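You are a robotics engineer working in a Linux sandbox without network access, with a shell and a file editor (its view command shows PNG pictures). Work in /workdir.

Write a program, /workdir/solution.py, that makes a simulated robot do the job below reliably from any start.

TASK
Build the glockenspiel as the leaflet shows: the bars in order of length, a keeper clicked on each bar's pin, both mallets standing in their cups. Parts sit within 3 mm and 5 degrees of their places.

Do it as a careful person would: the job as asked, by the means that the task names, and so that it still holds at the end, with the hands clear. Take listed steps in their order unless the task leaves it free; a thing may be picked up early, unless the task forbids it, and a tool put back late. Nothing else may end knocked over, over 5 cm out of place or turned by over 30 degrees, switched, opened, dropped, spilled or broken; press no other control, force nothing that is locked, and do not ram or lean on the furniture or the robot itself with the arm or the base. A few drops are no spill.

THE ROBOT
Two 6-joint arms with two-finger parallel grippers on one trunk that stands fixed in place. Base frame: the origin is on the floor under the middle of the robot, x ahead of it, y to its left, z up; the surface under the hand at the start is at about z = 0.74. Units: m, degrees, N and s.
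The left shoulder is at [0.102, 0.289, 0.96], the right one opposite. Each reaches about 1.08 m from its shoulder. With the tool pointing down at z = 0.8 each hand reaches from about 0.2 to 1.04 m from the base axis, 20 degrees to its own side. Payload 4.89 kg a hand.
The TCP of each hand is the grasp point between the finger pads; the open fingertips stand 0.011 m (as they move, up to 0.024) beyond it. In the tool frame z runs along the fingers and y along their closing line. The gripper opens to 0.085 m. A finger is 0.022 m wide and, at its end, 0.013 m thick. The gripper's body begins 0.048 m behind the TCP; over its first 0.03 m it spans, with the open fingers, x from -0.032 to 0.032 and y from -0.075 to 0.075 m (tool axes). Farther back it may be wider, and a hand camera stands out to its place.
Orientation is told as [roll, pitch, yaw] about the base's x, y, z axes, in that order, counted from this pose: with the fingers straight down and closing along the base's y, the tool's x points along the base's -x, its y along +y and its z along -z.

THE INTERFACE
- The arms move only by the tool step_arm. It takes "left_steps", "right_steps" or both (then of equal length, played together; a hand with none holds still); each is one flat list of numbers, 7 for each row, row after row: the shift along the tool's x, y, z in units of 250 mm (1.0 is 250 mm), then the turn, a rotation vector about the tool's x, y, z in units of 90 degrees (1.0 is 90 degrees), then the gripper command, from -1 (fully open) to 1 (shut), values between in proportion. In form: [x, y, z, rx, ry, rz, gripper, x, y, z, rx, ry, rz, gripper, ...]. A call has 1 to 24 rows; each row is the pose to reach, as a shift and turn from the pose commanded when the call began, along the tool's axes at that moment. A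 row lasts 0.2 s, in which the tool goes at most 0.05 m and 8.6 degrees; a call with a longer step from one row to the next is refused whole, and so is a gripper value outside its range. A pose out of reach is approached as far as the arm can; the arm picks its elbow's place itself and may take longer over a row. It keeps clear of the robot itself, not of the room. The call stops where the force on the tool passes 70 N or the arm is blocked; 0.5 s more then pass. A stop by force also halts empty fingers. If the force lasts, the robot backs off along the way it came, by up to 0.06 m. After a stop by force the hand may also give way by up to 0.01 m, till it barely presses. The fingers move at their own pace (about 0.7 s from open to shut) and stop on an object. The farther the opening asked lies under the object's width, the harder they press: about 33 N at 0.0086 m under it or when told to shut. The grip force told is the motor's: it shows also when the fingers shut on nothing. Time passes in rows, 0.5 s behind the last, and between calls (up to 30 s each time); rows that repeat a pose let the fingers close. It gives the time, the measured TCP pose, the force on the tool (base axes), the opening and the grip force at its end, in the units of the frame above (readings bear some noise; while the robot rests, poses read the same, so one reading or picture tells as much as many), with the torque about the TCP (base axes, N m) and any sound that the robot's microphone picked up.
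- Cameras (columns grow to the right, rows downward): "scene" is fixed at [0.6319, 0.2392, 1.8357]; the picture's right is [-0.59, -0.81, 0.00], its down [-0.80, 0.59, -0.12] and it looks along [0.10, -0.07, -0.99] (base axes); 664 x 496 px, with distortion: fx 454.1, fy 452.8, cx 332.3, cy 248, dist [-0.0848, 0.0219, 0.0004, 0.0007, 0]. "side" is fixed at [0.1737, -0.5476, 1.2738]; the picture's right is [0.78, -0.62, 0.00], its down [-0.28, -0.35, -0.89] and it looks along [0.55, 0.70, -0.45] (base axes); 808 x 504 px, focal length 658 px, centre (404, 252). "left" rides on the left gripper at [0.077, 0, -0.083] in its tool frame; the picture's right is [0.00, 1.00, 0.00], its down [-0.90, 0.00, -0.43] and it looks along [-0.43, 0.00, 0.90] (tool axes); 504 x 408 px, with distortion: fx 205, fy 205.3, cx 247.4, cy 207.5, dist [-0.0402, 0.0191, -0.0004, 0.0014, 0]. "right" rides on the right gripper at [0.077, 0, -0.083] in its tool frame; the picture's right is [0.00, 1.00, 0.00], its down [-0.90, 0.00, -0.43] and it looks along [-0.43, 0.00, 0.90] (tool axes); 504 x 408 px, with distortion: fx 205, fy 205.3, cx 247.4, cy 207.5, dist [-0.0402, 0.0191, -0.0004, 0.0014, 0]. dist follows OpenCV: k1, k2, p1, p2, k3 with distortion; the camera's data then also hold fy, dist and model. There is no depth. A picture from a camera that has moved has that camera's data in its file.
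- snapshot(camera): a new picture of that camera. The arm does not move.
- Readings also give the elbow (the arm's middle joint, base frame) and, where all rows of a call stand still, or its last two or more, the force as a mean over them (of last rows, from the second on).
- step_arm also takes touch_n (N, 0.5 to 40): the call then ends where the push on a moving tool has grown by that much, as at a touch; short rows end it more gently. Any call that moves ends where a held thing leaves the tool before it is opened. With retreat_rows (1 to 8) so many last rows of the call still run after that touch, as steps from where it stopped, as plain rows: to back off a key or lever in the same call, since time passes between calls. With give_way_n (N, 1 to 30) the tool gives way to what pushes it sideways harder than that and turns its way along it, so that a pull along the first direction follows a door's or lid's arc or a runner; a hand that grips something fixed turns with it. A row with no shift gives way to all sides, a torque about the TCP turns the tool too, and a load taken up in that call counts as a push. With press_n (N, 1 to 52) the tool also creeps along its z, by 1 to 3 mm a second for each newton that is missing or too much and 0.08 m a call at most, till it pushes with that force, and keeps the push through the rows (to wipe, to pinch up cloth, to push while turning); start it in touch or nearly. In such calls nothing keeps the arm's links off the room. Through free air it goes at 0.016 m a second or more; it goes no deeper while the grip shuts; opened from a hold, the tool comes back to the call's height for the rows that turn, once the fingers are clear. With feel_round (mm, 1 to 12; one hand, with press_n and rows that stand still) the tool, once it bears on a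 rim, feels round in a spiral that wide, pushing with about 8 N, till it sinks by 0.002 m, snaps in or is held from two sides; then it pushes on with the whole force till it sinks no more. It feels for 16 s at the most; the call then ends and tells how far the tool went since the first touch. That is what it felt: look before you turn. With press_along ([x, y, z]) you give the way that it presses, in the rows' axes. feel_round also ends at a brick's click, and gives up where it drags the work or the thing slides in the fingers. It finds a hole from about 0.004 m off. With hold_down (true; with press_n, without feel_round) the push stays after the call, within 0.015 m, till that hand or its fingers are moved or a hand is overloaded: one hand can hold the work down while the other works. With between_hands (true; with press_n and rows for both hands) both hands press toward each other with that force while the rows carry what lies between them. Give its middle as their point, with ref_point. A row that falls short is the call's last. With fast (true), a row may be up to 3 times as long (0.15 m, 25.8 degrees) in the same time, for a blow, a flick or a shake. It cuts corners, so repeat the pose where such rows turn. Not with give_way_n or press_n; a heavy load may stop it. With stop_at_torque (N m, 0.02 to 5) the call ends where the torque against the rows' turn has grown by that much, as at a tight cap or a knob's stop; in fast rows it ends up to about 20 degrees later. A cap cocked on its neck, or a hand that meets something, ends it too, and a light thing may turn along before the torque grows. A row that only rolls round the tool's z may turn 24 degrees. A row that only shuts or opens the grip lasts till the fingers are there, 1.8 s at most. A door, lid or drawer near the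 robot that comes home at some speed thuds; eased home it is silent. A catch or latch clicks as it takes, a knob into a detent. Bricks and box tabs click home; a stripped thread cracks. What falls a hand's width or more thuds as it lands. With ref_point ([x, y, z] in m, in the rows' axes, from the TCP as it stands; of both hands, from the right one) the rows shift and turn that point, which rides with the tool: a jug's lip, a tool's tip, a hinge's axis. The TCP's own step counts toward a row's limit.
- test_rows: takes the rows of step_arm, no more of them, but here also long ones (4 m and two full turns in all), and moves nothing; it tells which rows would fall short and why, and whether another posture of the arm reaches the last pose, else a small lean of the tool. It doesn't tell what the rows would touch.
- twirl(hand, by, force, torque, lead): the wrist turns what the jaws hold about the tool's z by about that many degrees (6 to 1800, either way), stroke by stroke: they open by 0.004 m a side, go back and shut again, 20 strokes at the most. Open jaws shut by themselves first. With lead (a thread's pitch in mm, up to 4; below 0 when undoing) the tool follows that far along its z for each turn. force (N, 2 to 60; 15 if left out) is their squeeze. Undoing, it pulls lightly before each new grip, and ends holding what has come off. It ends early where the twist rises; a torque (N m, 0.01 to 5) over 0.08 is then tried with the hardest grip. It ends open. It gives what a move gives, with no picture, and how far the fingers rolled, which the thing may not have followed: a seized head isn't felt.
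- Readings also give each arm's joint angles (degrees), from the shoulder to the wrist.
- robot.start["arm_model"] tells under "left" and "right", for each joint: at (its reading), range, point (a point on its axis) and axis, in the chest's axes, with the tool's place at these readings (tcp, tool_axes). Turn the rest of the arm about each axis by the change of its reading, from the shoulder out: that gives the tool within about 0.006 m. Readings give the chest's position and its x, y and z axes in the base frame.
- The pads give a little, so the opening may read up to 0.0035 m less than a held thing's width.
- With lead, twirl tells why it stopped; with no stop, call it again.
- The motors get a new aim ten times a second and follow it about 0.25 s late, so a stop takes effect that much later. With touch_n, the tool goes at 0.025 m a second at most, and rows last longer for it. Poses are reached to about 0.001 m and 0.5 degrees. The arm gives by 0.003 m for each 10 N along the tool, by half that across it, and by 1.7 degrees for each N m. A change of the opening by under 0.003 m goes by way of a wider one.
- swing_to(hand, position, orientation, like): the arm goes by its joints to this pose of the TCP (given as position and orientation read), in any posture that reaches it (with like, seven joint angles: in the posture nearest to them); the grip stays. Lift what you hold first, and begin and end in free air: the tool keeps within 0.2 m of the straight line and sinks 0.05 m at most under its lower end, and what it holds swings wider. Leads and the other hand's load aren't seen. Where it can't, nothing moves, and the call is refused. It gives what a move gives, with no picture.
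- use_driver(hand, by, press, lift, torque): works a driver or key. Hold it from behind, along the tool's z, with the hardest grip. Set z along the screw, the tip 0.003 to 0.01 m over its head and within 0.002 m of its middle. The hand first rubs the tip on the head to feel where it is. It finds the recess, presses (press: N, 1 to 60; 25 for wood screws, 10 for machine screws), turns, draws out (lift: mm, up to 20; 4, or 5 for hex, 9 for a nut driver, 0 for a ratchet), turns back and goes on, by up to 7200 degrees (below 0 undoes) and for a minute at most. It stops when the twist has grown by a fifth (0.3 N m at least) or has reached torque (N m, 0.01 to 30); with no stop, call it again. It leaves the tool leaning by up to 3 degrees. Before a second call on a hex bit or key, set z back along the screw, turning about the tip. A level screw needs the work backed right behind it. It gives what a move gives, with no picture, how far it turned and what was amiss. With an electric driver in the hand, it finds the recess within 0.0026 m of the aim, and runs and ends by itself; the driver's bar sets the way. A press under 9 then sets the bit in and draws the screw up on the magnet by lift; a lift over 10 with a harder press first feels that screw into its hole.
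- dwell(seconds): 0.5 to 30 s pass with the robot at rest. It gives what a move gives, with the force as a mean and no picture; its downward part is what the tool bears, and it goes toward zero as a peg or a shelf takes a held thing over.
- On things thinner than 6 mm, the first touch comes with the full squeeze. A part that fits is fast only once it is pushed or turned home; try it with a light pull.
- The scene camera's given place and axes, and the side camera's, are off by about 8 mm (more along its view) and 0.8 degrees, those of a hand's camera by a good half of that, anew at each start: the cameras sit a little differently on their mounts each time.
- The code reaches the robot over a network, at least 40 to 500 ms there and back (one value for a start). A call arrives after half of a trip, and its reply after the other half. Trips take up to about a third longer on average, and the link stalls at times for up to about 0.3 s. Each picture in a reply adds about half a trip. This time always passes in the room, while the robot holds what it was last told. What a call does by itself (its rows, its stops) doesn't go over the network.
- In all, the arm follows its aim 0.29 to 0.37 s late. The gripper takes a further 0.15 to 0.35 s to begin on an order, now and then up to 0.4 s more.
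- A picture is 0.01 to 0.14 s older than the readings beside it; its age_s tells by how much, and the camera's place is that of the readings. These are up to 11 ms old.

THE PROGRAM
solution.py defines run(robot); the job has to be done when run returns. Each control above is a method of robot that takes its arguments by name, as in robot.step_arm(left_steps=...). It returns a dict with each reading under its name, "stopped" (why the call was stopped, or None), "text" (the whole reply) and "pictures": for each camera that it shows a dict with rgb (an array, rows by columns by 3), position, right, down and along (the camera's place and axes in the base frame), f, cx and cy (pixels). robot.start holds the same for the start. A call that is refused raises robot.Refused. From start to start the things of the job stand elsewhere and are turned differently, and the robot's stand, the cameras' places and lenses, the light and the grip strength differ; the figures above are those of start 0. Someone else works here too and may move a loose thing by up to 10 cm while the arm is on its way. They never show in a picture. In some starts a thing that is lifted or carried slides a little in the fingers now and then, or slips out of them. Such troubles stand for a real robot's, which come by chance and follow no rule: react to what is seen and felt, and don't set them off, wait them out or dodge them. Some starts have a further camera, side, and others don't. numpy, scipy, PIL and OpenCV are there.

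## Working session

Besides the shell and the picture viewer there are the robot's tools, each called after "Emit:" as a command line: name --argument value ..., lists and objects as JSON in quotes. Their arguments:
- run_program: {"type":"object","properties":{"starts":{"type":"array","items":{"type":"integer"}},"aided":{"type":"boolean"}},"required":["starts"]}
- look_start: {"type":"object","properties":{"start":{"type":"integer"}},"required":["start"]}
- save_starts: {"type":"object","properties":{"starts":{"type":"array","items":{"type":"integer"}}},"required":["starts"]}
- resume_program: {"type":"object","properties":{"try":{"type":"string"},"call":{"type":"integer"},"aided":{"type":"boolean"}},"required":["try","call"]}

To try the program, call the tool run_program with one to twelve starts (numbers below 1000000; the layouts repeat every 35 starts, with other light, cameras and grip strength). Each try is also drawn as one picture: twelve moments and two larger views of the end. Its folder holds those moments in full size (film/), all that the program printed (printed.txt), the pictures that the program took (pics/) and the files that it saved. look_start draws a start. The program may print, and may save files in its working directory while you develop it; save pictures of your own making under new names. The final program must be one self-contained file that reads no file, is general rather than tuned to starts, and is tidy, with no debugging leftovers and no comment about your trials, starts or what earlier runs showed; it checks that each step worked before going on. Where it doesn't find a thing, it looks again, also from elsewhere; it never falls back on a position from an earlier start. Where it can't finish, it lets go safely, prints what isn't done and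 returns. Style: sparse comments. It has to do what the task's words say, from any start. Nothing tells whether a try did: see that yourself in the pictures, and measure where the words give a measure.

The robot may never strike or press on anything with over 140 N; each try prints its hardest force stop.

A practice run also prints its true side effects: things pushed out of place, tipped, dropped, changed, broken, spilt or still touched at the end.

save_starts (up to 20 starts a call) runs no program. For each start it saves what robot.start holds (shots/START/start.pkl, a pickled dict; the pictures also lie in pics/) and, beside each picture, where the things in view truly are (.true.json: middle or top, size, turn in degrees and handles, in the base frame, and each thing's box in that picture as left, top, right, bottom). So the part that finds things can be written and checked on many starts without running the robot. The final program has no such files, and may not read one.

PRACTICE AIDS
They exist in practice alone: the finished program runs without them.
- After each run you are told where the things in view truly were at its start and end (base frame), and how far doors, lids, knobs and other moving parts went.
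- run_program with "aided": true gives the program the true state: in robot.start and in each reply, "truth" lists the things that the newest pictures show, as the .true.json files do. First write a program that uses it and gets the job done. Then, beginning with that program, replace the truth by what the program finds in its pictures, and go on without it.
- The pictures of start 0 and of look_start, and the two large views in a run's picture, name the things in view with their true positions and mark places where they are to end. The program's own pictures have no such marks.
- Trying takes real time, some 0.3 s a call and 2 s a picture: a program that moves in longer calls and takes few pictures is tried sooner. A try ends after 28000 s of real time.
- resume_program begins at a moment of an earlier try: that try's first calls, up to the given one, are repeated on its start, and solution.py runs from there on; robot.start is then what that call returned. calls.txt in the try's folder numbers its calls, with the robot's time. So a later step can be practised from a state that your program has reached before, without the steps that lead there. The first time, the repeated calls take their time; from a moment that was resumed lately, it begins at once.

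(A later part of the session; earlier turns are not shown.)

```bash
cd /workdir && sed -n 301,560p src/i_job.py
```

```text
        mallet.astray = fit.share < 0.5
        mallet.fitted = not mallet.astray and lean < 1.4
        if not mallet.astray:
            mallet.pose = fit.pose

    def landed(self, part, seat):
        """Looks for a part that went astray; True if it sits in its place."""
        if part.astray and not any(hand.load for hand in self.hands):
            self.find(part)
            if part in self.room.rails:
                part.pose = min((part.pose, part.turned(part.pose, 180)), key=seat.turn_to)
            part.fitted = same(part.pose, seat, 2.5 * MM, 3.5)
            if part.fitted:
                part.pose = flat(*part.pose.p[:2], seat.p[2], part.pose.yaw)
        return part.fitted

    # ------------------------------------------------------------ the leaflet's steps

    def mount_rail(self, i):
        room = self.room
        rail, seat = room.rails[i], lambda: room.frame.pose @ RAIL_SEATS[i]
        if self.landed(rail, seat()):
            return
        hand = self.grasp(rail, rail_grips(), [(0, seat())], 6 * MM)
        self.insert(hand, self.hover(hand, seat, 0.018), 0.0115, 0)
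        hand.release(0.022)
        views = hand.watch(seat().p, 0.2, (0, 5))
        self.check_frame(views, rail.boxes())
        self.confirm(rail, seat(), views)

    def pin(self, i, rail=0):
        """Where the pin of a bar stands on the red rail's underside, or the same place on the green rail."""
        return self.room.rails[rail].pose(AHEAD * PINS["red"][i] * MM)

    def bar_seat(self, i):
        return flat(*self.pin(i), bearing(self.pin(i) - self.pin(i, 1))) @ Pose(np.array([-BAR_HOLE[i], 0, BAR_TOP]) * MM)

    def lay_bar(self, i):
        bar, seat = self.room.bars[i], lambda: self.bar_seat(i)
        if self.landed(bar, seat()):
            return
        hand = self.grasp(bar, bar_grips(), [(0, seat().raised(0.012))], 6 * MM)
        place = self.hover(hand, seat, 0.022)
        # The fingers are too thick for the gaps, so they stop above the other bars.
        drop = seat().p[2] + 2.4 * MM - Solids(finger_boxes(hand.width)).lowest(place)
        self.insert(hand, place, 0.017, min(drop, 0.0125))
        hand.release(0.033)
        self.confirm(bar, seat(), [hand.look()])

    def look_at_keeper(self, keeper):
        """Looks closely at a keeper; if it is gone, notes those round about. False if it is gone."""
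        room, astray = self.room, keeper.astray
        if astray:
            room.shadows.clear()
            keeper.pose, spot = None, keeper.pose.p
            keeper.pose = Pose(room.surface(spot) + 6 * MM * UP)
        spot, turn = keeper.pose.p, (0, 0, 40, -40)[keeper.tries % 4]
        views = self.watch(spot, 0.135, (turn - 50, -10), (turn + 50, -10))
        found = room.examine(keeper, views)
        note("keeper", found, keeper.pose, [(round(o[0], 2), o[1], round(o[2].pose.yaw)) for o in keeper.options[:4]], keeper.options[0][2].share)
        if not found:
            room.keepers.remove(keeper)
            room.shadows += [spot] * (not astray and not keeper.tries)
        known = set(room.keepers)
        room.spot_keepers(views, anywhere=astray and not found)
        if astray and not found:
            if set(room.keepers) <= known:
                room.spot_keepers(self.look_round(spot, 0.27), anywhere=True)
            for other in set(room.keepers) - known:
                other.urgent = True
        return found

    def next_keeper(self):
        """A loose keeper, freshly looked at; one that was just handled comes first, an awkward one last."""
        room = self.room
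        for _ in range(4):
            while loose := [k for k in room.keepers if not k.fitted and k.tries < 9]:
                keeper = min(loose, key=lambda k: dist(k.pose.p, [0.78, 0.15, MAT_Z]) + 2 * (k.tries // 5) - (k.astray or k.urgent))
                if self.look_at_keeper(keeper):
                    keeper.tries += 1
                    return keeper
            search = next(self.searches) % 4
            if search == 3:
                room.shadows.clear()
            room.spot_keepers([view for hand in self.hands for view in self.sweep(hand, search)], anywhere=search > 0)
            for keeper in room.keepers:
                keeper.tries -= 2 * (keeper.tries > 8)
        raise Trouble("no loose keeper is to be seen")

    def grasp_keeper(self, seats):
        """Gets a keeper into a hand, closed end up; one that lies otherwise is set up on the mat first."""
        def square(keeper, grip):
            return [(0, [flat(0, 0, 0, -bearing(np.cross(grip.tool.R[:, 1], UP))) @ grip.tool])]
        for hand in self.hands:
            if hand.load:
                return hand
        for _ in range(6):
            keeper = self.next_keeper()
            grips = list(keeper_grips(keeper))
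            plan = keeper.tilt == 0 and self.planner.plan(keeper, grips, seats, square, limit=45)
            if plan:
                note("plan keeper", plan.hand.name, self.planner.cost, keeper.pose @ plan.grip.tool, plan.way[0])
                self.fetch(keeper, plan)
                return plan.hand
            plan = self.planner.plan(keeper, grips, self.planner.free_sites(keeper, keeper.pose.p), keeper_ways, 0.01)
            if not plan:
                keeper.tries += 4
                raise Trouble("no hand gets at a keeper")
            note("stage", plan.hand.name, self.planner.cost, keeper.pose @ plan.grip.tool, plan.way[0])
            self.fetch(keeper, plan)
            self.set_down(plan)
        raise Trouble("a keeper does not stand up")

    def click_keeper(self, i):
        seat = lambda yaw: flat(*self.pin(i) + UP * KEEPER_SEAT * MM, yaw)
        hand = self.grasp_keeper([(abs(abs(yaw) - 85) / 30, seat(yaw)) for yaw in (90, -90, 60, -60, 30, -30, 0, 120, -120)])
        keeper, plan = hand.load, hand.plan
        yaw = (plan.way[0] @ plan.grip.tool.inv()).yaw
        place = self.hover(hand, lambda: seat(yaw), 0.013)
        hand.steady(place.raised(0.0085))
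        note("steady", (hand.pose.p - place.p) / MM)
        hand.lower(place.raised(-0.003), 7, 0.008)
        note("lowered", (hand.pose.p - place.p) / MM, hand.force)
        if "snap" not in hand.text:
            hand.feel(14, 5)
            note("felt", (hand.pose.p - place.p) / MM, hand.stopped)
        if "snap" not in hand.text and hand.move(hand.aim.at_height(place.p[2] + 0.013), speed=0.006, touch_n=3):
            self.put_away(hand)
            raise Trouble("a keeper did not click")
        hand.release(0.019)
        keeper.rest(0, seat(0))
        keeper.fitted, self.pinned[i] = True, keeper

    def mallet_seat(self, i, yaw=0.0):
        return self.room.frame.pose @ Pose(CUPS[i] - UP * 0.028, about(UP, yaw) @ about(LEFT, -90))

    def straighten(self, mallet, seats):
        """Takes a mallet that leans in its cup by the handle and sets it upright."""
        lean = mallet.pose @ seats[0][1].inv()
        for cost, seat in seats:
            mallet.pose = lean @ seat
            if plan := self.planner.plan(mallet, mallet_grips(axial=True), [(cost, seat)], spread=10 * MM, limit=60):
                self.seize(mallet, plan)
                plan.hand.move(seat @ plan.hand.hold.inv(), speed=0.02, touch_n=5)
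                return plan.hand
        mallet.astray = True
        raise Trouble("no hand gets at the leaning mallet")

    def stand_mallet(self, i):
        mallet = self.room.mallets[i]
        if mallet.astray and not any(hand.load for hand in self.hands):
            self.confirm_mallet(i, self.watch(self.mallet_seat(i)(mallet.middle), 0.3, (-40, -10), (40, -10)))
            if mallet.fitted:
                return
        seats = [(abs(yaw) / 10, self.mallet_seat(i, yaw)) for yaw in (0, 25, -25, 50, -50, 80)]
        if mallet.pose and not mallet.astray and angle(mallet.pose.R[:, 0], UP) < 10:
            hand = self.straighten(mallet, seats)
        else:
            hand = self.grasp(mallet, mallet_grips(), seats, 10 * MM)
            yaw = wrap(bearing(-hand.plan.site.R[:, 2]) - self.room.frame.pose.yaw)
            self.insert(hand, self.hover(hand, lambda: self.mallet_seat(i, yaw), 0.036), 0.031, 0)
        hand.release(0.024, axial=True)
        mallet.pose, mallet.fitted = self.mallet_seat(i), True

    def inspect(self):
        """Looks at all that sits on the frame and could still have been disturbed."""
        room, frame = self.room, self.room.frame
        standing = any(mallet.fitted for mallet in room.mallets)
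        spots = [[0, -0.17, 0.1]] if standing else []
        views = [view for spot in [*spots, [0, -0.07, 0.05], [0, 0.07, 0.05]]
                 for view in self.watch(frame.pose(spot), 0.3 if standing else 0.2, (0, 5))]
        self.check_frame(views)
        seats = [(rail, frame.pose @ seat) for rail, seat in zip(room.rails, RAIL_SEATS) if not any(b.fitted for b in room.bars)]
        seats += [(bar, self.bar_seat(i)) for i, bar in enumerate(room.bars) if bar.fitted and not self.pinned[i]]
        for part, seat in seats:
            if part.fitted:
                self.confirm(part, seat, views)
        for i, mallet in enumerate(room.mallets):
            if mallet.fitted:
                self.confirm_mallet(i, views)
        for i, keeper in enumerate(self.pinned):
            if keeper:
                note("pinned", i, room.blackness(keeper.pose.p, views))
            if keeper and min(room.blackness(keeper.pose.p, views), default=0) > 0.9:
                keeper.fitted, keeper.astray, self.pinned[i] = False, True, None

    def open_steps(self):
        """What is still to do, in the leaflet's order: words, action, number and whether it can be taken yet."""
        room = self.room
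        based = all(rail.fitted for rail in room.rails)
        return ([(f"mount the {r.name}", self.mount_rail, i, True) for i, r in enumerate(room.rails) if not r.fitted]
                + [(f"lay the {b.name}", self.lay_bar, i, based) for i, b in enumerate(room.bars) if not b.fitted]
                + [(f"click a keeper on the {b.name}", self.click_keeper, i, b.fitted)
                   for i, b in enumerate(room.bars) if not self.pinned[i]]
                + [(f"stand mallet {i + 1} in its cup", self.stand_mallet, i, True)
                   for i, m in enumerate(room.mallets) if not m.fitted])

    def empty_hands(self):
        for hand in self.hands:
            if hand.load:
                self.put_away(hand)

    def work(self):
        """Tries each step till it works, and inspects the work after each kind of step."""
        self.survey()
        tries, last, held = collections.Counter(), None, 0
        while True:
            step = next(((action, i) for _, action, i, ready in self.open_steps() if ready and tries[action, i] < 12), None)
            if last and (not step or step[0] != last[0]):
                step = (self.inspect,)
            if not step:
                return
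            tries[step] += 1
            try:
                if held > 1 or step != last:
                    self.empty_hands()
                note("state", step[0].__name__, step[1:])
                step[0](*step[1:])
            except Trouble as trouble:
                print(f"Setback: {trouble}.")
            held = (held + 1) * any(hand.load for hand in self.hands)
            last = step if step[1:] else None

    def leave(self):
        """Lets go of what is held and takes both hands out of the way."""
        for action in (self.empty_hands, *(hand.park for hand in self.hands)):
            try:
                action()
            except Trouble as trouble:
                print(f"Setback: {trouble}.")


def run(robot):
    job = Job(robot)
    try:
        job.work()
    except Trouble as trouble:
        print(f"Giving up: {trouble}.")
    job.leave()
    left = [words for words, *_ in job.open_steps()]
    print("Not done: " + "; ".join(left) + "." if left else "The glockenspiel is built.")
```

```bash
cd /workdir && cat src/e_parts.py src/c_view.py
```

```text
# ---------------------------------------------------------------- the hand and the kit (sizes in mm)

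def fingertip(width):
    """How far the fingertips stand beyond the TCP."""
    return 0.011 + np.sqrt(0.0575 ** 2 - (width / 2 - 0.0055) ** 2) - 0.0439


def finger_boxes(width, opening=0.0):
    """The room that the fingers take while they go from `opening` to `width`."""
    inner, outer, t = width / 2 / MM, max(width, opening) / 2 / MM, fingertip(width) / MM
    boxes = [Box([-20, -42, -103], [20, 42, -48])]
    for s in (1, -1):
        boxes += [Box([-11, s * inner, t - 38], [11, s * (outer + 13), t]),
                  Box([-14, s * inner, t - 58], [14, s * (outer + 31), t - 40]),
                  Box([-18, s * min(inner, 20), -70], [18, s * (outer + 14), t - 40]),
                  Box([-17, s * 58, -92], [17, s * 77, -32])]
    return boxes


def hand_boxes(width, opening=0.0):
    return finger_boxes(width, opening) + [Box([-39, -39, -200], [39, 39, -100]), Box([-58, -19, -122], [-37, 19, -78]),
                                           Box([58, -19, -118], [102, 19, -68]), Box([-55, -55, -300], [55, 55, -200])]


TABLE_Z, MAT_Z = 0.740, 0.752
NOTES = ["red", "orange", "yellow", "green", "teal", "blue", "purple", "white"]
BAR_LENGTH = 170 * 2 ** (-np.array([0, 2, 4, 5, 7, 9, 11, 12]) / 24)
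BAR_HOLE = np.linspace(46.9, 33.2, 8)
PITCH = 33.06
PINS = {"red": (3.5 - np.arange(8)) * PITCH, "green": (4 - np.arange(9)) * PITCH}
BAR_TOP, KEEPER_SEAT = 19.5, 28.0  # above the rails' undersides
RAIL_SEATS = [flat(40.05 * MM, 0, 30 * MM, 90 - 3.41), flat(-40.05 * MM, 0, 30 * MM, 90 + 3.41)]
CUPS = np.array([[30, -181, 36], [-30, -181, 36]]) * MM


class Part:
    """A thing's outline, colours and bulk, and where it was last seen."""

    def __init__(self, name, shape, pattern, bulk, height, turns=(0,), middle=(0, 0, 0)):
        self.name, self.shape, self.pattern, self.bulk = name, shape, pattern, shape.solids + bulk
        self.height, self.turns, self.middle = height, turns, np.array(middle) * MM
        self.colour = pattern and pattern.groups[0][0]
        self.pose, self.fitted, self.astray = None, False, False

    def boxes(self, pose=None):
        pose = pose or self.pose
        return [box.placed(pose) for box in self.bulk] if pose else []

    def edges(self):
        return self.shape

    def turned(self, pose, degrees, axis=UP):
        return pose @ Pose(self.middle, about(axis, degrees)) @ Pose(-self.middle)

    def slid(self, pose):
        """Poses that look much alike: little tells where a rail lies along its length."""
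        slides = range(-16, 17, 4) if self.name.endswith("rail") else [0]
        return [pose @ Pose(AHEAD * slide * MM) for slide in slides]


class Stick(Part):
    """A part that is long in x. `rough` is its outline however it lies; `section` is its width and height in the middle."""

    def __init__(self, *arguments, rough, middle, section, length):
        super().__init__(*arguments, middle=middle)
        self.rough, self.section, self.length = rough, section, length * MM

    def edges(self):
        return self.shape if self.pose.tilt < 30 else self.rough

    def roll(self):
        return float(np.degrees(np.arctan2(self.pose.R[2, 1], self.pose.R[2, 2])))

    def rolled(self, pose, degrees):
        return self.turned(pose, degrees, AHEAD)


def barrel(*rings):
    """Points on circles, given as place along x and radius."""
    t = np.linspace(0, 2 * np.pi, 40, endpoint=False)
    return np.vstack([np.c_[np.full(len(t), x), r * np.cos(t), r * np.sin(t)] for x, r in rings])


def rim(x, y, z, corner):
    shape = Shape()
    for s in (1, -1):
        shape.line([s * x, corner - y, z], [s * x, y - corner, z], [s, 0, 0])
        shape.line([corner - x, s * y, z], [x - corner, s * y, z], [0, s, 0])
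    return shape


def make_mat():
    pattern = Pattern(("grey", 1, border(-168, 168, -368, 368, 0, 6, 10)),
                      ("grey", -1, border(-187, 187, -387, 387, -6, 6, 10)))
    return Part("mat", rim(175, 375, 0, 4), pattern, [Box([-175, -375, -12], [175, 375, 0])], MAT_Z)


def make_basket():
    pattern = Pattern(("pale", 1, border(-220, 220, -140, 140, 58, 10, 5)),
                      ("pale", -1, border(-234, 234, -154, 154, 59, 10, 5)))
    bulk = [Box([-227, -146, 0], [227, 146, 63]), Box([-190, -110, 0], [190, 110, 75])]
    return Part("basket", rim(223, 144, 61, 35), pattern, bulk, TABLE_Z)


def make_leaflet():
    """A tent card; the origin is the middle of its front foot."""
    face = Pose(R=about([0, 1, 0], 24.5))
    shape = Shape().line([0, -210, 0], [0, 210, 0], [-1, 0, 0])
    for s in (1, -1):
        shape.line([0, s * 210, 0], face([0, s * 210, 120]), [0, s, 0])
    edge = lambda side, foot: face(np.vstack([grid([0], np.linspace(-195, 195, 10), foot)]
                                             + [grid([0], [-side, side], z) for z in (15, 40, 70, 100)]))
    outside = np.vstack([grid([-9], np.linspace(-195, 195, 10), 0), edge(222, 0)[10:]])
    bulk = [Box([0, -211, 0], [60, 211, 300], face), Box([50, -211, 0], [250, 211, 100])]
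    return Part("leaflet", shape, Pattern(("pale", 1, edge(202, 10)), ("pale", -1, outside)), bulk, TABLE_Z)


def make_frame():
    shape, bulk = Shape().block(-66, 66, -200, -162, 0, 8, "xXy"), [Box([-60, -140, 0], [60, 140, 5])]
    for s in (1, -1):
        shape.block(-65.9, 65.9, *sorted([s * 134.4, s * 161.8]), 0, 29.7)
        shape.block(*sorted([s * 58.2, s * 65.9]), -134, 134, 0, 26.4, "xX")
        shape.ring(s * 30, -181, 36, 12, 20).ring(s * 30, -181, 36, 8)
        shape.solids.append(Box([s * 30 - 9, -190, 0], [s * 30 + 9, -172, 35.5]))
        bulk.append(Box([s * 30 - 11, -192, 0], [s * 30 + 11, -170, 36]))
        bulk += [Box([s * 144, -3, 0], [s * 150, 3, 10], seat) for seat in RAIL_SEATS]
    inside = np.vstack([grid([-60, 60], np.linspace(-150, 154, 8), 26), grid([-15, 15], [-150, 154], 30),
                        grid([-58, 0, 58], [-192], 8)])
    outside = np.vstack([grid([-76, 76], np.linspace(-180, 150, 8), 12), grid([-40, 0, 40], [-210, 174], 12)])
    return Part("frame", shape, Pattern(("brown", 1, inside), ("brown", -1, outside)), bulk, MAT_Z, (0, 180), (0, -19, 0))


def make_rail(colour):
    shape = Shape().block(-157.9, 157.9, -7.9, 7.9, 0, 11.7).block(-137.3, 137.3, -5.8, 5.8, 13, 13.01)
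    shape.ring(147.3, 0, 11.7, 3.6).ring(-147.3, 0, 11.7, 3.6)
    rough = Shape(blurred=True).cuboid(shape.solids[0]).block(-137.3, 137.3, -5.8, 5.8, 13, 13.01)
    bulk, top = [], 29 if colour == "red" else 21
    for x in PINS[colour]:
        for outline in (shape, rough):
            outline.rod([x, 0, 15], [x, 0, top - 4], 2, top // 8)
        bulk.append(Box([x - 2, -2, 12], [x + 2, 2, top]))
    along = np.linspace(-132, 132, 12)
    pattern = Pattern((colour, 1, grid(along, [-2.5, 2.5], 13)), (colour, -0.7, grid(along[::2], [-11, 11], 13)),
                      (colour, -0.3, grid([-150, -142, 142, 150], [0], 13)), rolls=True)
    return Stick(colour + " rail", shape, pattern, bulk, MAT_Z,
                 rough=rough, middle=(0, 0, 6.3), section=(16, 12.6), length=316)


def make_bar(i):
    """The origin is in the middle of the lettered face, the hole toward +x."""
    half = BAR_LENGTH[i] / 2
    shape = Shape().block(0.15 - half, half - 0.15, -12.95, 12.95, -6, 0).ring(BAR_HOLE[i], 0, 0, 2.85)
    pattern = Pattern((NOTES[i], 1, grid(np.linspace(5 - half, half - 5, 7), [-9, 9], 0)),
                      (NOTES[i], -1, border(-half - 6, half + 6, -18, 18, 0, 5, 2)), rolls=True)
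    return Stick(NOTES[i] + " bar", shape, pattern, [], MAT_Z + 15 * MM, (0, 180),
                 rough=Shape(blurred=True).cuboid(shape.solids[0]), middle=(0, 0, -3), section=(26, 6), length=2 * half)


def make_mallet():
    """The origin is the end of the handle, +x toward the ball."""
    shape = Shape().hull(barrel((0, 4.2), (2, 5.9), (59.5, 5.9), (61.5, 4.2)), 56)
    shape.rod([88, 0, 0], [145, 0, 0], 3.4, 8).ball([190.6, 0, 0], 10.7, (1, 0, 0), 140)
    pattern = Pattern(("black", 0.6, grid(np.linspace(5, 57, 6), [-2.5, 2.5], 0)),
                      ("black", -0.6, border(-9, 72, -12, 12, 0, 4, 1)),
                      ("straw", 0.4, grid([186, 195], [-4, 4], 0)), ("straw", -0.4, border(174, 207, -17, 17, 0, 1, 1)))
    bulk = [Box([0, -6, -6], [62, 6, 6]), Box([62, -3.5, -3.5], [180, 3.5, 3.5]), Box([180, -10, -10], [202, 10, 10])]
    return Stick("mallet", shape, pattern, bulk, MAT_Z + 15.5 * MM,
                 rough=shape, middle=(105, 0, 0), section=(7, 7), length=210)


class Keeper(Part):
    """The origin is its middle; its closed end leans from +z toward +x by `tilt`."""
    POINTS = barrel((-6, 6.5), (4.4, 6.5), (6, 5))

    def __init__(self, tilt, pose):
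        self.tries, self.urgent = 0, False
        self.rest(tilt, pose)

    def rest(self, tilt, pose):
        body = Pose(R=about([0, 1, 0], tilt - 90))
        self.tilt, self.axis, self.points = tilt, body.R[:, 0], body(self.POINTS) * MM
        bulk = [Box([-6, -5.6, -5.6], [6, 5.6, 5.6], body)]
        super().__init__("keeper", Shape(dark=True).hull(self.points / MM, 32), None, bulk, -self.points[:, 2].min())
        self.pose = pose


# ---------------------------------------------------------------- pictures

# Hue, its tolerance, range of saturation, range of brightness; all relative to the grey mat.
COLOURS = {
    "red": (0, 6, 0.28, 2, 0.5, 9), "orange": (22, 7, 0.3, 2, 1.15, 9), "yellow": (48, 6, 0.4, 2, 0.7, 9),
    "green": (122, 16, 0.16, 2, 0.35, 9), "teal": (182, 12, 0.25, 2, 0.5, 9), "blue": (228, 12, 0.25, 2, 0.45, 9),
    "purple": (280, 14, 0.2, 2, 0.45, 9), "white": (0, 180, -1, 0.13, 1.55, 99), "grey": (0, 180, -1, 0.07, 0.55, 9),
    "pale": (0, 180, -1, 0.17, 0.5, 9), "black": (0, 180, -1, 0.2, 0.01, 0.48), "brown": (18, 6, 0.2, 0.56, 0.3, 1.05),
    "straw": (45, 5, 0.33, 0.6, 0.7, 9),
}


def within(x, low, high, soft):
    return np.exp(-(np.maximum(np.maximum(low - x, x - high), 0) / soft) ** 2)


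class View:
    """One picture; `mount` corrects the camera's given pose."""

    def __init__(self, picture, mount=Pose(), grey=(150, 150, 150), tool=None, fingers=()):
        self.rgb = np.asarray(picture["rgb"], np.float32)
        axes = np.column_stack([picture["right"], picture["down"], picture["along"]])
        self.given = Pose(picture["position"], Rotation.from_matrix(axes).as_matrix())
        self.focal = np.array([picture["f"], picture.get("fy", picture["f"])], float)
        self.centre = np.array([picture["cx"], picture["cy"]], float)
        self.lens = np.array(picture.get("dist", np.zeros(5)), float)
        self.size = np.array(self.rgb.shape[1::-1])
        self.tool, self.fingers = tool, fingers
        self.adjust(mount, grey)

    def adjust(self, mount, grey):
        self.mount, self.grey, self.maps = mount, np.array(grey, np.float32), {}
        blind = np.zeros(self.rgb.shape[:2], np.uint8)
        for box in self.fingers:
            hull = cv2.convexHull(np.round(self.project(self.tool(box.corners()))).astype(np.int32))
            cv2.fillConvexPoly(blind, hull, 1)
        self.blind = cv2.dilate(blind, np.ones((5, 5), np.uint8))

    @property
    def pose(self):
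        return self.given @ self.mount

    def pixels(self, local):
        z = np.maximum(local[..., 2], 1e-4)
        x, y = np.clip(local[..., 0] / z, -2, 2), np.clip(local[..., 1] / z, -2, 2)
        k1, k2, p1, p2, k3 = self.lens
        r2 = x * x + y * y
        g = 1 + r2 * (k1 + r2 * (k2 + r2 * k3))
        bent = [x * g + 2 * p1 * x * y + p2 * (r2 + 2 * x * x), y * g + p1 * (r2 + 2 * y * y) + 2 * p2 * x * y]
        return np.stack(bent, -1) * self.focal + self.centre

    def project(self, points):
        return self.pixels(self.pose.inv()(points))

    def rays(self, pixels):
        K = np.array([[self.focal[0], 0, self.centre[0]], [0, self.focal[1], self.centre[1]], [0, 0, 1]])
        xy = cv2.undistortPoints(np.array(pixels, float).reshape(-1, 1, 2), K, self.lens)[:, 0]
        return unit(np.c_[xy, np.ones(len(xy))] @ self.pose.R.T)

    def on_plane(self, pixels, z):
        rays, eye = self.rays(pixels), self.pose.p
        return eye + rays * ((z - eye[2]) / np.minimum(rays[:, 2], -1e-3))[:, None]

    def colours(self, pixels, image=None):
        image = self.rgb if image is None else image
        xy = np.asarray(pixels, np.float32).reshape(-1, 2)
        padded = np.resize(xy, (len(xy) // 512 + 1, 512, 2))
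        out = cv2.remap(image, padded, None, cv2.INTER_LINEAR, borderMode=cv2.BORDER_REPLICATE)
        return out.reshape(-1, *image.shape[2:])[:len(xy)].reshape(np.shape(pixels)[:-1] + image.shape[2:])

    def shows(self, pixels, margin=3):
        inside = ((pixels > margin) & (pixels < self.size - 1 - margin)).all(-1)
        i = np.clip(np.round(pixels), 0, self.size - 1).astype(int)
        return inside & (self.blind[i[..., 1], i[..., 0]] == 0)

    def likeness(self, colour):
        """Per pixel: how well it has that colour, and whether it shows the room at all."""
        if colour not in self.maps:
            r, g, b = cv2.split(cv2.GaussianBlur(self.rgb, (0, 0), 0.7) / self.grey)
            u, v, bright = r - (g + b) / 2, 0.866 * (g - b), np.maximum(np.maximum(r, g), b) + 0.01
            hue, off, dull, vivid, dark, light = COLOURS[colour]
            like = within(wrap(np.degrees(np.arctan2(v, u)) - hue), -off, off, 5)
            like *= within(np.hypot(u, v) / bright, dull, vivid, 0.07)
            if colour == "white":  # told from grey by its surroundings, which share its light
                grey = like * (bright > 0.55) + 1e-3
                bright = (bright * cv2.blur(grey, (121, 121)) / cv2.blur(grey * bright, (121, 121))) ** 2.5
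            like *= within(np.log(bright), np.log(dark), np.log(light), 0.2)
            seen = np.pad(self.blind[1:-1, 1:-1] == 0, 1)
            self.maps[colour] = np.dstack([like * seen, seen]).astype(np.float32)
        return self.maps[colour]


def mat_grey(views):
    """The commonest dull colour on the table."""
    floor = np.mgrid[0.55:0.95:0.005, -0.35:0.45:0.005, MAT_Z:MAT_Z + 0.001].reshape(3, -1).T
    colours = np.vstack([v.colours(px[v.shows(px)]) for v in views for px in [v.project(floor)]]) + 1
    tint = np.log(colours[:, [0, 2]] / colours[:, [1]])
    dull = (np.abs(tint[:, 0] - tint[:, 1]) < 0.33) & (np.abs(tint).max(1) < 0.22) & (colours[:, 1] > 60)
    tint, colours = tint[dull], colours[dull]
    trials = tint[::len(tint) // 200 + 1]
    near = np.linalg.norm(trials[:, None] - tint, axis=2) < 0.025
    return np.median(colours[near[near.sum(1).argmax()]], axis=0)
```

```bash
cd /workdir && cat src/f_find.py src/d_search.py
```

```text
# ---------------------------------------------------------------- finding things

def shown(shape, pose, view):
    """The share of a shape's outline that lies in the picture."""
    return view.shows(view.project(pose(shape.outline(pose.inv()(view.pose.p))[:, :3]))).mean()


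def calibrate(views, landmarks):
    """Sets the views' mount so that parts lying on the mat look right in all of them; False if that fails."""
    shapes, poses, pairs = [], [], []
    for part, rough in landmarks:
        starts = [(v, part.pattern.climb([rough] * 4, [v], LYING, 8)[0][1])
                  for v in views if shown(part.shape, rough, v) > 0.6]
        options = [[(v, Fit(part.shape, part.turned(pose, turn), [v], freedom(8, 8, 12, 1, 1, 4))) for v, pose in starts]
                   for turn in part.turns]
        fits = [(v, f) for v, f in max(options, key=lambda o: sum(f.share for _, f in o)) if f.share > 0.65]
        if fits:
            pairs += [(len(poses), Match(v, part.shape, f.pose, 1.5)) for v, f in fits]
            shapes.append(part.shape)
            poses.append(flat(*fits[0][1].pose.p[:2], part.height, fits[0][1].pose.yaw))
    if not pairs:
        return False
    mount, spread = views[0].mount, np.r_[freedom(10, 10, 10, 1, 1, 1), np.tile(LYING, len(poses))]

    def errors(x):
        camera, moved = mount.nudged(x), [pose.nudged(step) for pose, step in zip(poses, x[6:].reshape(-1, 6))]
        return np.concatenate([m.errors(moved[k], camera) for k, m in pairs])

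    for scale, reach in ((8, 0), (2, 0), (0.7, 0), (1.5, 5), (0.8, 3), (0.4, 2), (0.3, 1.5)):
        if reach:
            pairs = [(k, Match(v, shapes[k], pose, reach)) for k, pose in enumerate(poses) for v in views
                     if shown(shapes[k], pose, v) > 0.3]
        weights = np.concatenate([m.weight for _, m in pairs])
        x, doubt = robust_solve(errors, weights, spread, scale)
        misfit = np.median(np.abs(errors(x))[weights > 0.3])
        mount, poses = mount.nudged(x), [pose.nudged(step) for pose, step in zip(poses, x[6:].reshape(-1, 6))]
        for view in views:
            view.mount = mount
    calibrate.info = (len(pairs), misfit, doubt[:6], list(zip(shapes, poses)))
    return misfit < 0.4 and doubt[:3].max() < 0.7 * MM


def best_views(shape, pose, views, count=3):
    worth = [shown(shape, pose, v) / dist(v.pose.p, pose.p) ** 2 for v in views]
    return [views[i] for i in np.argsort(worth)[::-1][:count] if worth[i] > 0]


def contrast(spots, view):
    """The brightness of keeper-sized spots against that round them."""
    w = unit(view.pose.p - spots.mean(0))
    u, t = unit(np.cross(w, [0.6, 0.8, 0.01])), np.linspace(0, 2 * np.pi, 12, endpoint=False)[:, None]
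    circle = u * np.cos(t) + np.cross(w, u) * np.sin(t)
    inner, outer = (view.colours(view.project(spots[:, None] + r * MM * circle)).max(-1) + 2 for r in (5, 11))
    return inner.mean(1) / outer.mean(1)


def hole_doubt(middle, axis, views, hiding):
    """How much a dark hole, or none, in the end that shows speaks against the closed end being toward `axis`."""
    u, t = unit(np.cross(axis, [0.6, 0.8, 0.01])), np.linspace(0, 2 * np.pi, 10, endpoint=False)[:, None]
    circle, total = u * np.cos(t) + np.cross(axis, u) * np.sin(t), 0.0
    for view in views:
        facing = axis @ unit(view.pose.p - middle)
        end = middle + np.sign(facing) * 5.5 * MM * axis
        if abs(facing) > 0.5 and not any(box.hides(view.pose.p, end[None])[0] for box in hiding):
            hole, face = (view.colours(view.project(end + r * MM * circle)).mean(1) + 3 for r in (1.2, 4.2))
            wrong = np.sign(facing) * (0.88 - hole.mean() / np.median(face))
            total += np.clip(2 * wrong, 0, 0.2) * min(1.0, (abs(facing) - 0.5) / 0.25)
    return total / len(views)


def lettering(bar, pose, views, hiding):
    """The share of the letter's place that stands out from the bar's colour; nan if no picture shows it."""
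    x = 15 - bar.length / MM / 2
    steps = np.linspace(-5.5, 5.5, 9)
    points, shares = pose(np.vstack([grid(x + steps, steps, 0), grid(x + steps, [-9.5, 9.5], 0)]) * MM), []
    for view in views:
        pixels = view.project(points)
        if (unit(view.pose.p - points[40]) @ pose.R[:, 2] > 0.3 and view.shows(pixels).all()
                and not any(box.hides(view.pose.p, points).any() for box in hiding)):
            colours = view.colours(pixels)
            ground = np.median(colours[81:], axis=0)
            shares.append((np.abs(colours[:81] - ground).max(1) > 0.16 * ground.max() + 8).mean())
    return np.median(shares) if shares else np.nan


TABLE = Box([0.45, -0.6, 0], [1.15, 0.75, TABLE_Z], scale=1)


class Room:
    """What is known to stand on the table."""

    def __init__(self):
        self.mat, self.basket, self.leaflet, self.frame = make_mat(), make_basket(), make_leaflet(), make_frame()
        self.rails = [make_rail("red"), make_rail("green")]
        self.bars = [make_bar(i) for i in range(8)]
        self.mallets = [make_mallet(), make_mallet()]
        self.keepers, self.racks, self.shadows = [], [], []

    def things(self):
        return [self.mat, self.basket, self.leaflet, self.frame, *self.rails, *self.bars, *self.mallets, *self.keepers]

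    def boxes(self, *without):
        return [box for thing in self.things() if thing not in without for box in thing.boxes()] + self.racks

    def solids(self, *without):
        """All but the mat and the table; whatever stands to the right of the mat counts as a low block."""
        beside = Box([-250, -900, -12], [400, -425, 45], self.mat.pose or flat(0, 0, 0))
        return Solids(self.boxes(self.mat, *without) + [beside])

    def ground(self):
        return Solids(self.mat.boxes() + [TABLE])

    def near(self, point, radius, *without):
        """The boxes that come within `radius` of a point."""
        boxes = self.boxes(*without)
        return [box for box in boxes if box.distance(point) < radius]

    def surface(self, point):
        """The point of the highest thing under a place."""
        top = np.r_[point[:2], MAT_Z + 0.052]
        depths = [box.entry(top, -UP[None])[0] for box in self.boxes(self.leaflet)]
        return top - UP * np.clip(min(depths), 0, top[2] - TABLE_Z)

    def note_racks(self):
        bars = [bar.pose for bar in self.bars if bar.pose and abs(bar.pose.p[2] - bar.height) < 2 * MM]
        for pose in bars:
            reach = 57 if any(dist(pose([0, 0.057, 0]), other.p) < 0.01 for other in bars) else 21
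            self.racks += [Box([s * 31, -21, -15], [s * 49, reach, -6], pose) for s in (1, -1)]
        for mallet in self.mallets:
            if mallet.pose and abs(mallet.pose.p[2] - mallet.height) < 2 * MM:
                self.racks += [Box([x - 5, -8, -15], [x + 5, 8, 2], mallet.pose) for x in (75, 162)]

    def hiding(self, part, *without):
        return self.near(part.pose.p, 0.25, part, self.mat, *without)

    def refit(self, part, views, spread=LYING, hiding=(), finely=False):
        """Corrects a part's pose; False if the pictures show that it is not there."""
        starts, searches = ([part.pose], [NARROW]) if finely else (part.slid(part.pose), [NARROW, WIDE])
        fit = best_fit(part.edges(), starts, views, spread, self.hiding(part) + list(hiding), searches)
        if fit.share > 0.5:
            part.pose = fit.pose
        part.fit = fit
        return fit.share > 0.5 or fit.count < 10

    def rests(self, part, pose):
        """Whether a part in that pose would touch something without sinking into it."""
        things = Solids(self.boxes(part) + [TABLE])
        return -7 * MM < Solids(part.shape.solids or part.bulk).gap(pose, things) < 11 * MM

    def choose(self, part, options, views, loose=False):
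        """Takes the rough pose that the edges and colours bear out best; False if there is none."""
        shape, turns, spread = (part.rough, [0], LOOSE) if loose else (part.shape, part.turns, LYING)
        best = (0.8 if part is self.basket else 0.95 if loose else 1.1, None)
        for score, rough in options:
            if score < 0.3 or best[0] > 1.6:
                continue
            good = best_views(shape, rough, views, 4)
            for turn, reaches in itertools.product(turns, [NARROW, (8, 5, *NARROW)]):
                fit = best_fit(shape, part.slid(part.turned(rough, turn)), good, spread, searches=[reaches])
                value = fit.share + part.pattern.score(fit.pose, good)
                if value > best[0] and fit.share > 0.35 and (not loose or self.rests(part, fit.pose)):
                    best = (value, fit.pose)
        part.pose, part.value = best[1], best[0]
        return part.pose is not None

    def locate(self, part, views, region=TABLE, loose=False):
        """Searches the pictures for a part, lying as it came or (loose) anyhow."""
        alike = [t for t in self.things() if t.pose and t is not part and t.colour == part.colour]
        taken = [box for thing in [*alike, self.basket, self.leaflet] for box in thing.boxes()]
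        options = [o for height in [part.height, None][:1 + loose] for o in part.pattern.search(views, region, height, taken)]
        options = [o for o in options if all(not same(o[1], t.pose, 0.012, 180) for t in alike if t.name == part.name)]
        return self.choose(part, options, views, loose)

    def settle(self, part, views):
        """Finds from close pictures just how a loose part lies; False if it is not there."""
        hiding, start = self.hiding(part), part.pose
        rolls = (0, 20, -20, 45, -45, 90) if part in self.bars else (0, 30, -30) if part in self.rails else (0,)
        start = best_fit(part.rough, part.slid(start), views, LOOSE, hiding, [NARROW]).pose
        fits = [best_fit(part.rough, [part.rolled(start, roll)], views, LOOSE, hiding) for roll in rolls]
        fit = max(fits, key=lambda f: f.closeness + 0.3 * part.pattern.score(f.pose, views) * (part in self.rails))
        part.fit = fit
        if fit.share < 0.45:
            return False
        part.pose = fit.pose
        if part in self.mallets or (part in self.bars and part.pose.tilt > 90):
            part.pose = part.rolled(part.pose, -part.roll() if part in self.mallets else 180)
        if part.pose.tilt < 30:
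            starts = [part.turned(part.pose, turn) for turn in part.turns]
            part.pose = best_fit(part.shape, starts, views, LOOSE / 3, hiding, [NARROW]).pose
        if part in self.bars:
            options = [part.rolled(part.turned(part.pose, turn), roll) for turn in (0, 180) for roll in (0, 180)]
            marks = [lettering(part, pose, views, hiding) for pose in options]
            part.marks = marks
            part.pose = options[np.nanargmax(marks)] if np.nanmax([*marks, 0]) > 0.08 else options[1]
        if part not in self.mallets and abs(part.pose.R[2, 0]) < 0.02 and abs(wrap(part.roll(), 90)) < 5:
            level = about(UP, part.pose.yaw) @ about(AHEAD, 90 * round(part.roll() / 90))
            part.pose = Pose(part.pose(part.middle), level) @ Pose(-part.middle)
        under = Solids(part.boxes()).lowest(Pose())
        for floor in (TABLE_Z, MAT_Z, MAT_Z + 9 * MM):
            part.pose = part.pose.raised((floor - under) * (abs(floor - under) < 1.8 * MM))
        return True

    def locate_furniture(self, views):
        """The mat lies under the kit, the basket to its left and the leaflet behind it."""
        kit = np.vstack([box.corners() for part in [self.frame, *self.bars] for box in part.boxes()])
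        guess = flat(*(kit.min(0) + kit.max(0))[:2] / 2, MAT_Z)
        if self.choose(self.mat, self.mat.pattern.around(views, guess, 0.06, 0.12, 6), views):
            for thing, x, y, dx, dy, turn in ((self.basket, 0.05, 0.55, 0.08, 0.06, 8),
                                              (self.leaflet, 0.25, 0, 0.06, 0.25, 14)):
                guess = (self.mat.pose @ flat(x, y, 0)).at_height(TABLE_Z)
                self.choose(thing, thing.pattern.around(views, guess, dx, dy, turn), views)
        return self.mat.pose is not None

    def dark_spots(self, view):
        """Where a picture shows black patches of a keeper's size."""
        bright = cv2.GaussianBlur((view.rgb / view.grey).max(2), (0, 0), 0.7)
        pixels, areas = [], []
        for level in (0.14, 0.19, 0.25, 0.32, 0.41, 0.52, 0.65):
            _, labels, stats, middles = cv2.connectedComponentsWithStats(np.uint8(bright < level))
            for k, (x, y, w, h, area) in enumerate(stats):
                if k and 14 < area < 2500 and area > 0.45 * w * h and max(w, h) < 2.8 * min(w, h) and min(x, y) > 5:
                    window = np.s_[y - 5:y + h + 5, x - 5:x + w + 5]
                    away = cv2.distanceTransform(np.uint8(labels[window] != k), cv2.DIST_L2, 3)
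                    around = np.median(bright[window][(away > 2.5) & (away < 5)])
                    if np.median(bright[window][away == 0]) < 0.58 * around and 0.45 < level / around < 0.8:
                        pixels.append(middles[k])
                        areas.append(area)
        if not pixels:
            return []
        pixels, eye = np.array(pixels), view.pose.p
        rays = view.rays(pixels)
        depth = (TABLE_Z - eye[2]) / np.minimum(rays[:, 2], -1e-3)
        ruled_out = ~view.shows(pixels) | (rays[:, 2] > -0.45)
        for thing in self.things():
            for box in [] if thing in self.keepers else thing.boxes():
                entry = box.entry(eye, rays)
                depth = np.minimum(depth, entry)
                if thing in (self.basket, self.leaflet, *self.mallets):
                    ruled_out |= np.isfinite(entry)
        depth += 6 * MM / np.minimum(rays[:, 2], -0.1)
        du, dv = (view.rays(pixels + step) - rays for step in np.eye(2))
        size = areas * np.linalg.norm(np.cross(du, dv), axis=1) * (depth / MM) ** 2
        spots = eye + rays * depth[:, None]
        local = self.mat.pose.inv()(spots)
        inside = (np.abs(local[:, 1]) < 0.42) & (local[:, 0] ** 2 < 0.4 ** 2) & (spots[:, 0] > self.mat.pose.p[0] - 0.21)
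        return list(spots[inside & ~ruled_out & (size > 90) & (size < 420)])

    def blackness(self, spot, views):
        """For each picture with a free sight of a spot: its brightness and tint against the brightness round it."""
        boxes, result = [box for box in self.near(spot, 0.15, *self.keepers) if box.distance(spot) > 3 * MM], []
        t = np.linspace(0, 2 * np.pi, 12, endpoint=False)[:, None]
        for view in views:
            w = unit(view.pose.p - spot)
            u = unit(np.cross(w, [0.6, 0.8, 0.01]))
            circle = u * np.cos(t) + np.cross(w, u) * np.sin(t)
            pixels = view.project(spot + np.vstack([4 * MM * circle, 12 * MM * circle]))
            if view.shows(pixels[:12]).all() and w[2] > 0.5 and not any(b.hides(view.pose.p, spot[None])[0] for b in boxes):
                colours = view.colours(pixels) / view.grey
                own = np.median(colours[:12], axis=0)
                result.append((own.max() + 2 * max(0.0, np.ptp(own) - 0.03)) / np.median(colours[12:].max(1)))
        return np.array(result)

    def spot_keepers(self, views, anywhere=False):
        """Forgets loose keepers that these pictures show to be gone, and adds new ones."""
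        def plausible(spot, otherwise):
            dark = self.blackness(spot, views) < 0.66
            return dark.mean() >= 0.5 if len(dark) else otherwise
        self.keepers = [k for k in self.keepers if k.fitted or plausible(k.pose.p, True)]
        found = [(dist(spot, view.pose.p) / unit(view.pose.p - spot)[2] ** 2, spot, unit(view.pose.p - spot))
                 for view in views for spot in self.dark_spots(view)]
        shady = self.boxes(self.mat, self.basket, self.leaflet, *self.keepers)
        for _, spot, way in sorted(found, key=lambda f: f[0]):
            known = any(dist(k.pose.p, spot) < 0.03 and dist(np.cross(k.pose.p - spot, way)) < 9 * MM for k in self.keepers)
            shade = not anywhere and any(box.covers(spot, 4 * MM) for box in shady)
            shade |= any(dist(np.cross(dark - spot, way)) < 9 * MM for dark in [*self.frame.pose(CUPS), *self.shadows])
            if not known and not shade and plausible(spot, False):
                self.keepers.append(Keeper(0, Pose(spot)))

    def examine(self, keeper, views):
        """Finds from close pictures where and how a keeper lies; False if it is not there."""
        steps = np.arange(-4, 5) * 2 * MM
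        spots = keeper.pose.p + np.array(list(itertools.product(steps, steps, 1.5 * steps)))
        spots = spots[spots[:, 2] > TABLE_Z + 3 * MM]
        shade = sum(np.log(contrast(spots, view)) for view in views) / len(views)
        middle = spots[(shade + 10 * np.linalg.norm(spots - keeper.pose.p, axis=1)).argmin()]
        hiding, options = self.near(middle, 0.1, keeper), []
        for tilt, yaw in [(0, 0), (180, 0), *itertools.product((45, 90, 135), range(0, 360, 45))]:
            trial = Keeper(tilt, None)
            fit = Fit(trial.shape, flat(*middle, yaw), views, freedom(3, 3, 3, rz=20 * (tilt % 180 > 0)), (4, 2.5, 1.5), hiding)
            doubt = hole_doubt(fit.pose.p, fit.pose.R @ trial.axis, views, hiding)
            options.append((fit.closeness - doubt - 0.08 * (tilt % 90 > 0), tilt, fit))
        keeper.options = sorted(options, key=lambda o: -o[0])
        _, tilt, fit = keeper.options[0]
        if fit.share < 0.55 or shade.min() > -0.35 or min(self.blackness(fit.pose.p, views), default=0) > 0.7:
            return False
        keeper.rest(tilt, fit.pose)
        for floor in (TABLE_Z, MAT_Z):
            if abs(fit.pose.p[2] - floor - keeper.height) < 2.5 * MM:
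                keeper.pose = fit.pose.at_height(floor + keeper.height)
        return True


# ---------------------------------------------------------------- searching pictures by colour

def grid(xs, ys, z):
    return np.array([[x, y, z] for x in xs for y in ys], float)


def border(x0, x1, y0, y1, z, nx, ny):
    """Points along the four sides of a rectangle."""
    xs, ys = np.linspace(x0, x1, nx + 2)[1:-1], np.linspace(y0, y1, ny + 2)[1:-1]
    return np.vstack([grid(xs, [y0, y1], z), grid([x0, x1], ys, z)])


class Pattern:
    """Groups of colour, weight and points (mm) at which a thing has, or must not have, that colour."""

    def __init__(self, *groups, rolls=False):
        self.rolls = rolls
        self.groups = [(colour, weight, np.array(points, float) * MM) for colour, weight, points in groups]
        self.random = np.random.default_rng(0)

    def scores(self, p, R, views):
        facing = [np.clip((unit(v.pose.p - p) * R[:, :, 2]).sum(1) / 0.3, 0, 1)[:, None, None] for v in views]
        total = 0.0
        for colour, weight, points in self.groups:
            world = p[:, None] + points @ R.transpose(0, 2, 1)
            shown = sum(f * v.colours(v.project(world), v.likeness(colour)) for f, v in zip(facing, views))
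            total = total + weight * ((shown[..., 0] + 0.015) / (shown[..., 1] + 0.05)).mean(1)
        return total

    def score(self, pose, views):
        return float(self.scores(pose.p[None], pose.R[None], views)[0])

    def climb(self, poses, views, spread, rounds=14, tries=12):
        """Improves each pose by random steps; gives (score, pose), the best first."""
        p, R = np.array([pose.p for pose in poses]), np.array([pose.R for pose in poses])
        rows = np.arange(len(p))
        for size in np.geomspace(1.0, 0.1, rounds):
            x = self.random.normal(size=(len(p), tries, 6)) * spread * size
            x[:, 0] = 0
            moved = p[:, None] + x[..., :3] @ R.transpose(0, 2, 1)
            turned = R[:, None] @ Rotation.from_rotvec(x[..., 3:].reshape(-1, 3)).as_matrix().reshape(-1, tries, 3, 3)
            scores = self.scores(moved.reshape(-1, 3), turned.reshape(-1, 3, 3), views).reshape(-1, tries)
            best = scores.argmax(1)
            p, R, top = moved[rows, best], turned[rows, best], scores[rows, best]
        return [(top[i], Pose(p[i], R[i])) for i in np.argsort(-top)]

    def best(self, p, R, views, spread, count=6):
        """The best few distinct poses that grow from these seeds."""
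        seeds, result = np.argsort(-self.scores(p, R, views))[:40], []
        for score, pose in self.climb([Pose(p[i], R[i]) for i in seeds], views, spread):
            if all(dist(pose.p, other.p) > 0.015 or pose.turn_to(other) > 20 for _, other in result):
                result.append((score, pose))
        return result[:count]

    def around(self, views, guess, dx, dy, turn):
        """Searches near a pose."""
        x = self.random.uniform(-1, 1, (4000, 3)) * [dx, dy, np.radians(turn)]
        R = guess.R @ Rotation.from_rotvec(x[:, 2:] * UP).as_matrix()
        return self.best(guess(x * [1, 1, 0]), R, views, LYING)

    def search(self, views, region, height=None, taken=()):
        """Searches where a region shows the first colour, but not in the boxes that are taken.

        The thing lies level at the height, or anyhow if none is given."""
        colour, _, points = self.groups[0]
        spots = region.pose(self.random.uniform(region.low, region.high, (60000 if height else 150000, 3)))
        spots[:, 2] = height + points[:, 2].mean() if height else self.random.uniform(TABLE_Z, MAT_Z + 0.07, len(spots))
        found, seen = sum(v.colours(v.project(spots), v.likeness(colour)) for v in views).T
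        chance = (found / (seen + (0.05 if height else 0.5))).astype(float) ** 3 + 1e-9
        for box in taken:
            chance[box.covers(spots, 4 * MM) & (box.distance(spots) < 0.012)] = 1e-12
        spots = self.random.choice(spots, 3000 if height else 6000, p=chance / chance.sum())

        # Two spots on a long thing tell its direction.
        count, long = len(spots), np.ptp(points, axis=0) * [1, 1, 0]
        ways = spots[self.random.integers(count, size=(count, 30))] - spots[:, None]
        way = unit(ways[np.arange(count), np.abs(np.linalg.norm(ways, axis=2) - 0.45 * dist(long)).argmin(1)])
        yaw = np.arctan2(way[:, 1], way[:, 0]) - np.pi / 2 * (long[1] > long[0])
        yaw[::3] = self.random.uniform(-np.pi, np.pi, len(yaw[::3]))
        roll = self.random.choice(np.radians([0, 0, 0, 40, -40, 85, -85]), count) * (not height and self.rolls)
        R = Rotation.from_euler("ZYX", np.c_[yaw, -np.arcsin(way[:, 2]), roll]).as_matrix()
        R[1::2] = R[1::2] @ about(UP, 180)
        p = spots - np.einsum("nij,nj->ni", R, self.random.choice(points, count))
        p[:, 2] = height or p[:, 2]
        return self.best(p, R, views, LYING if height else LOOSE)
```

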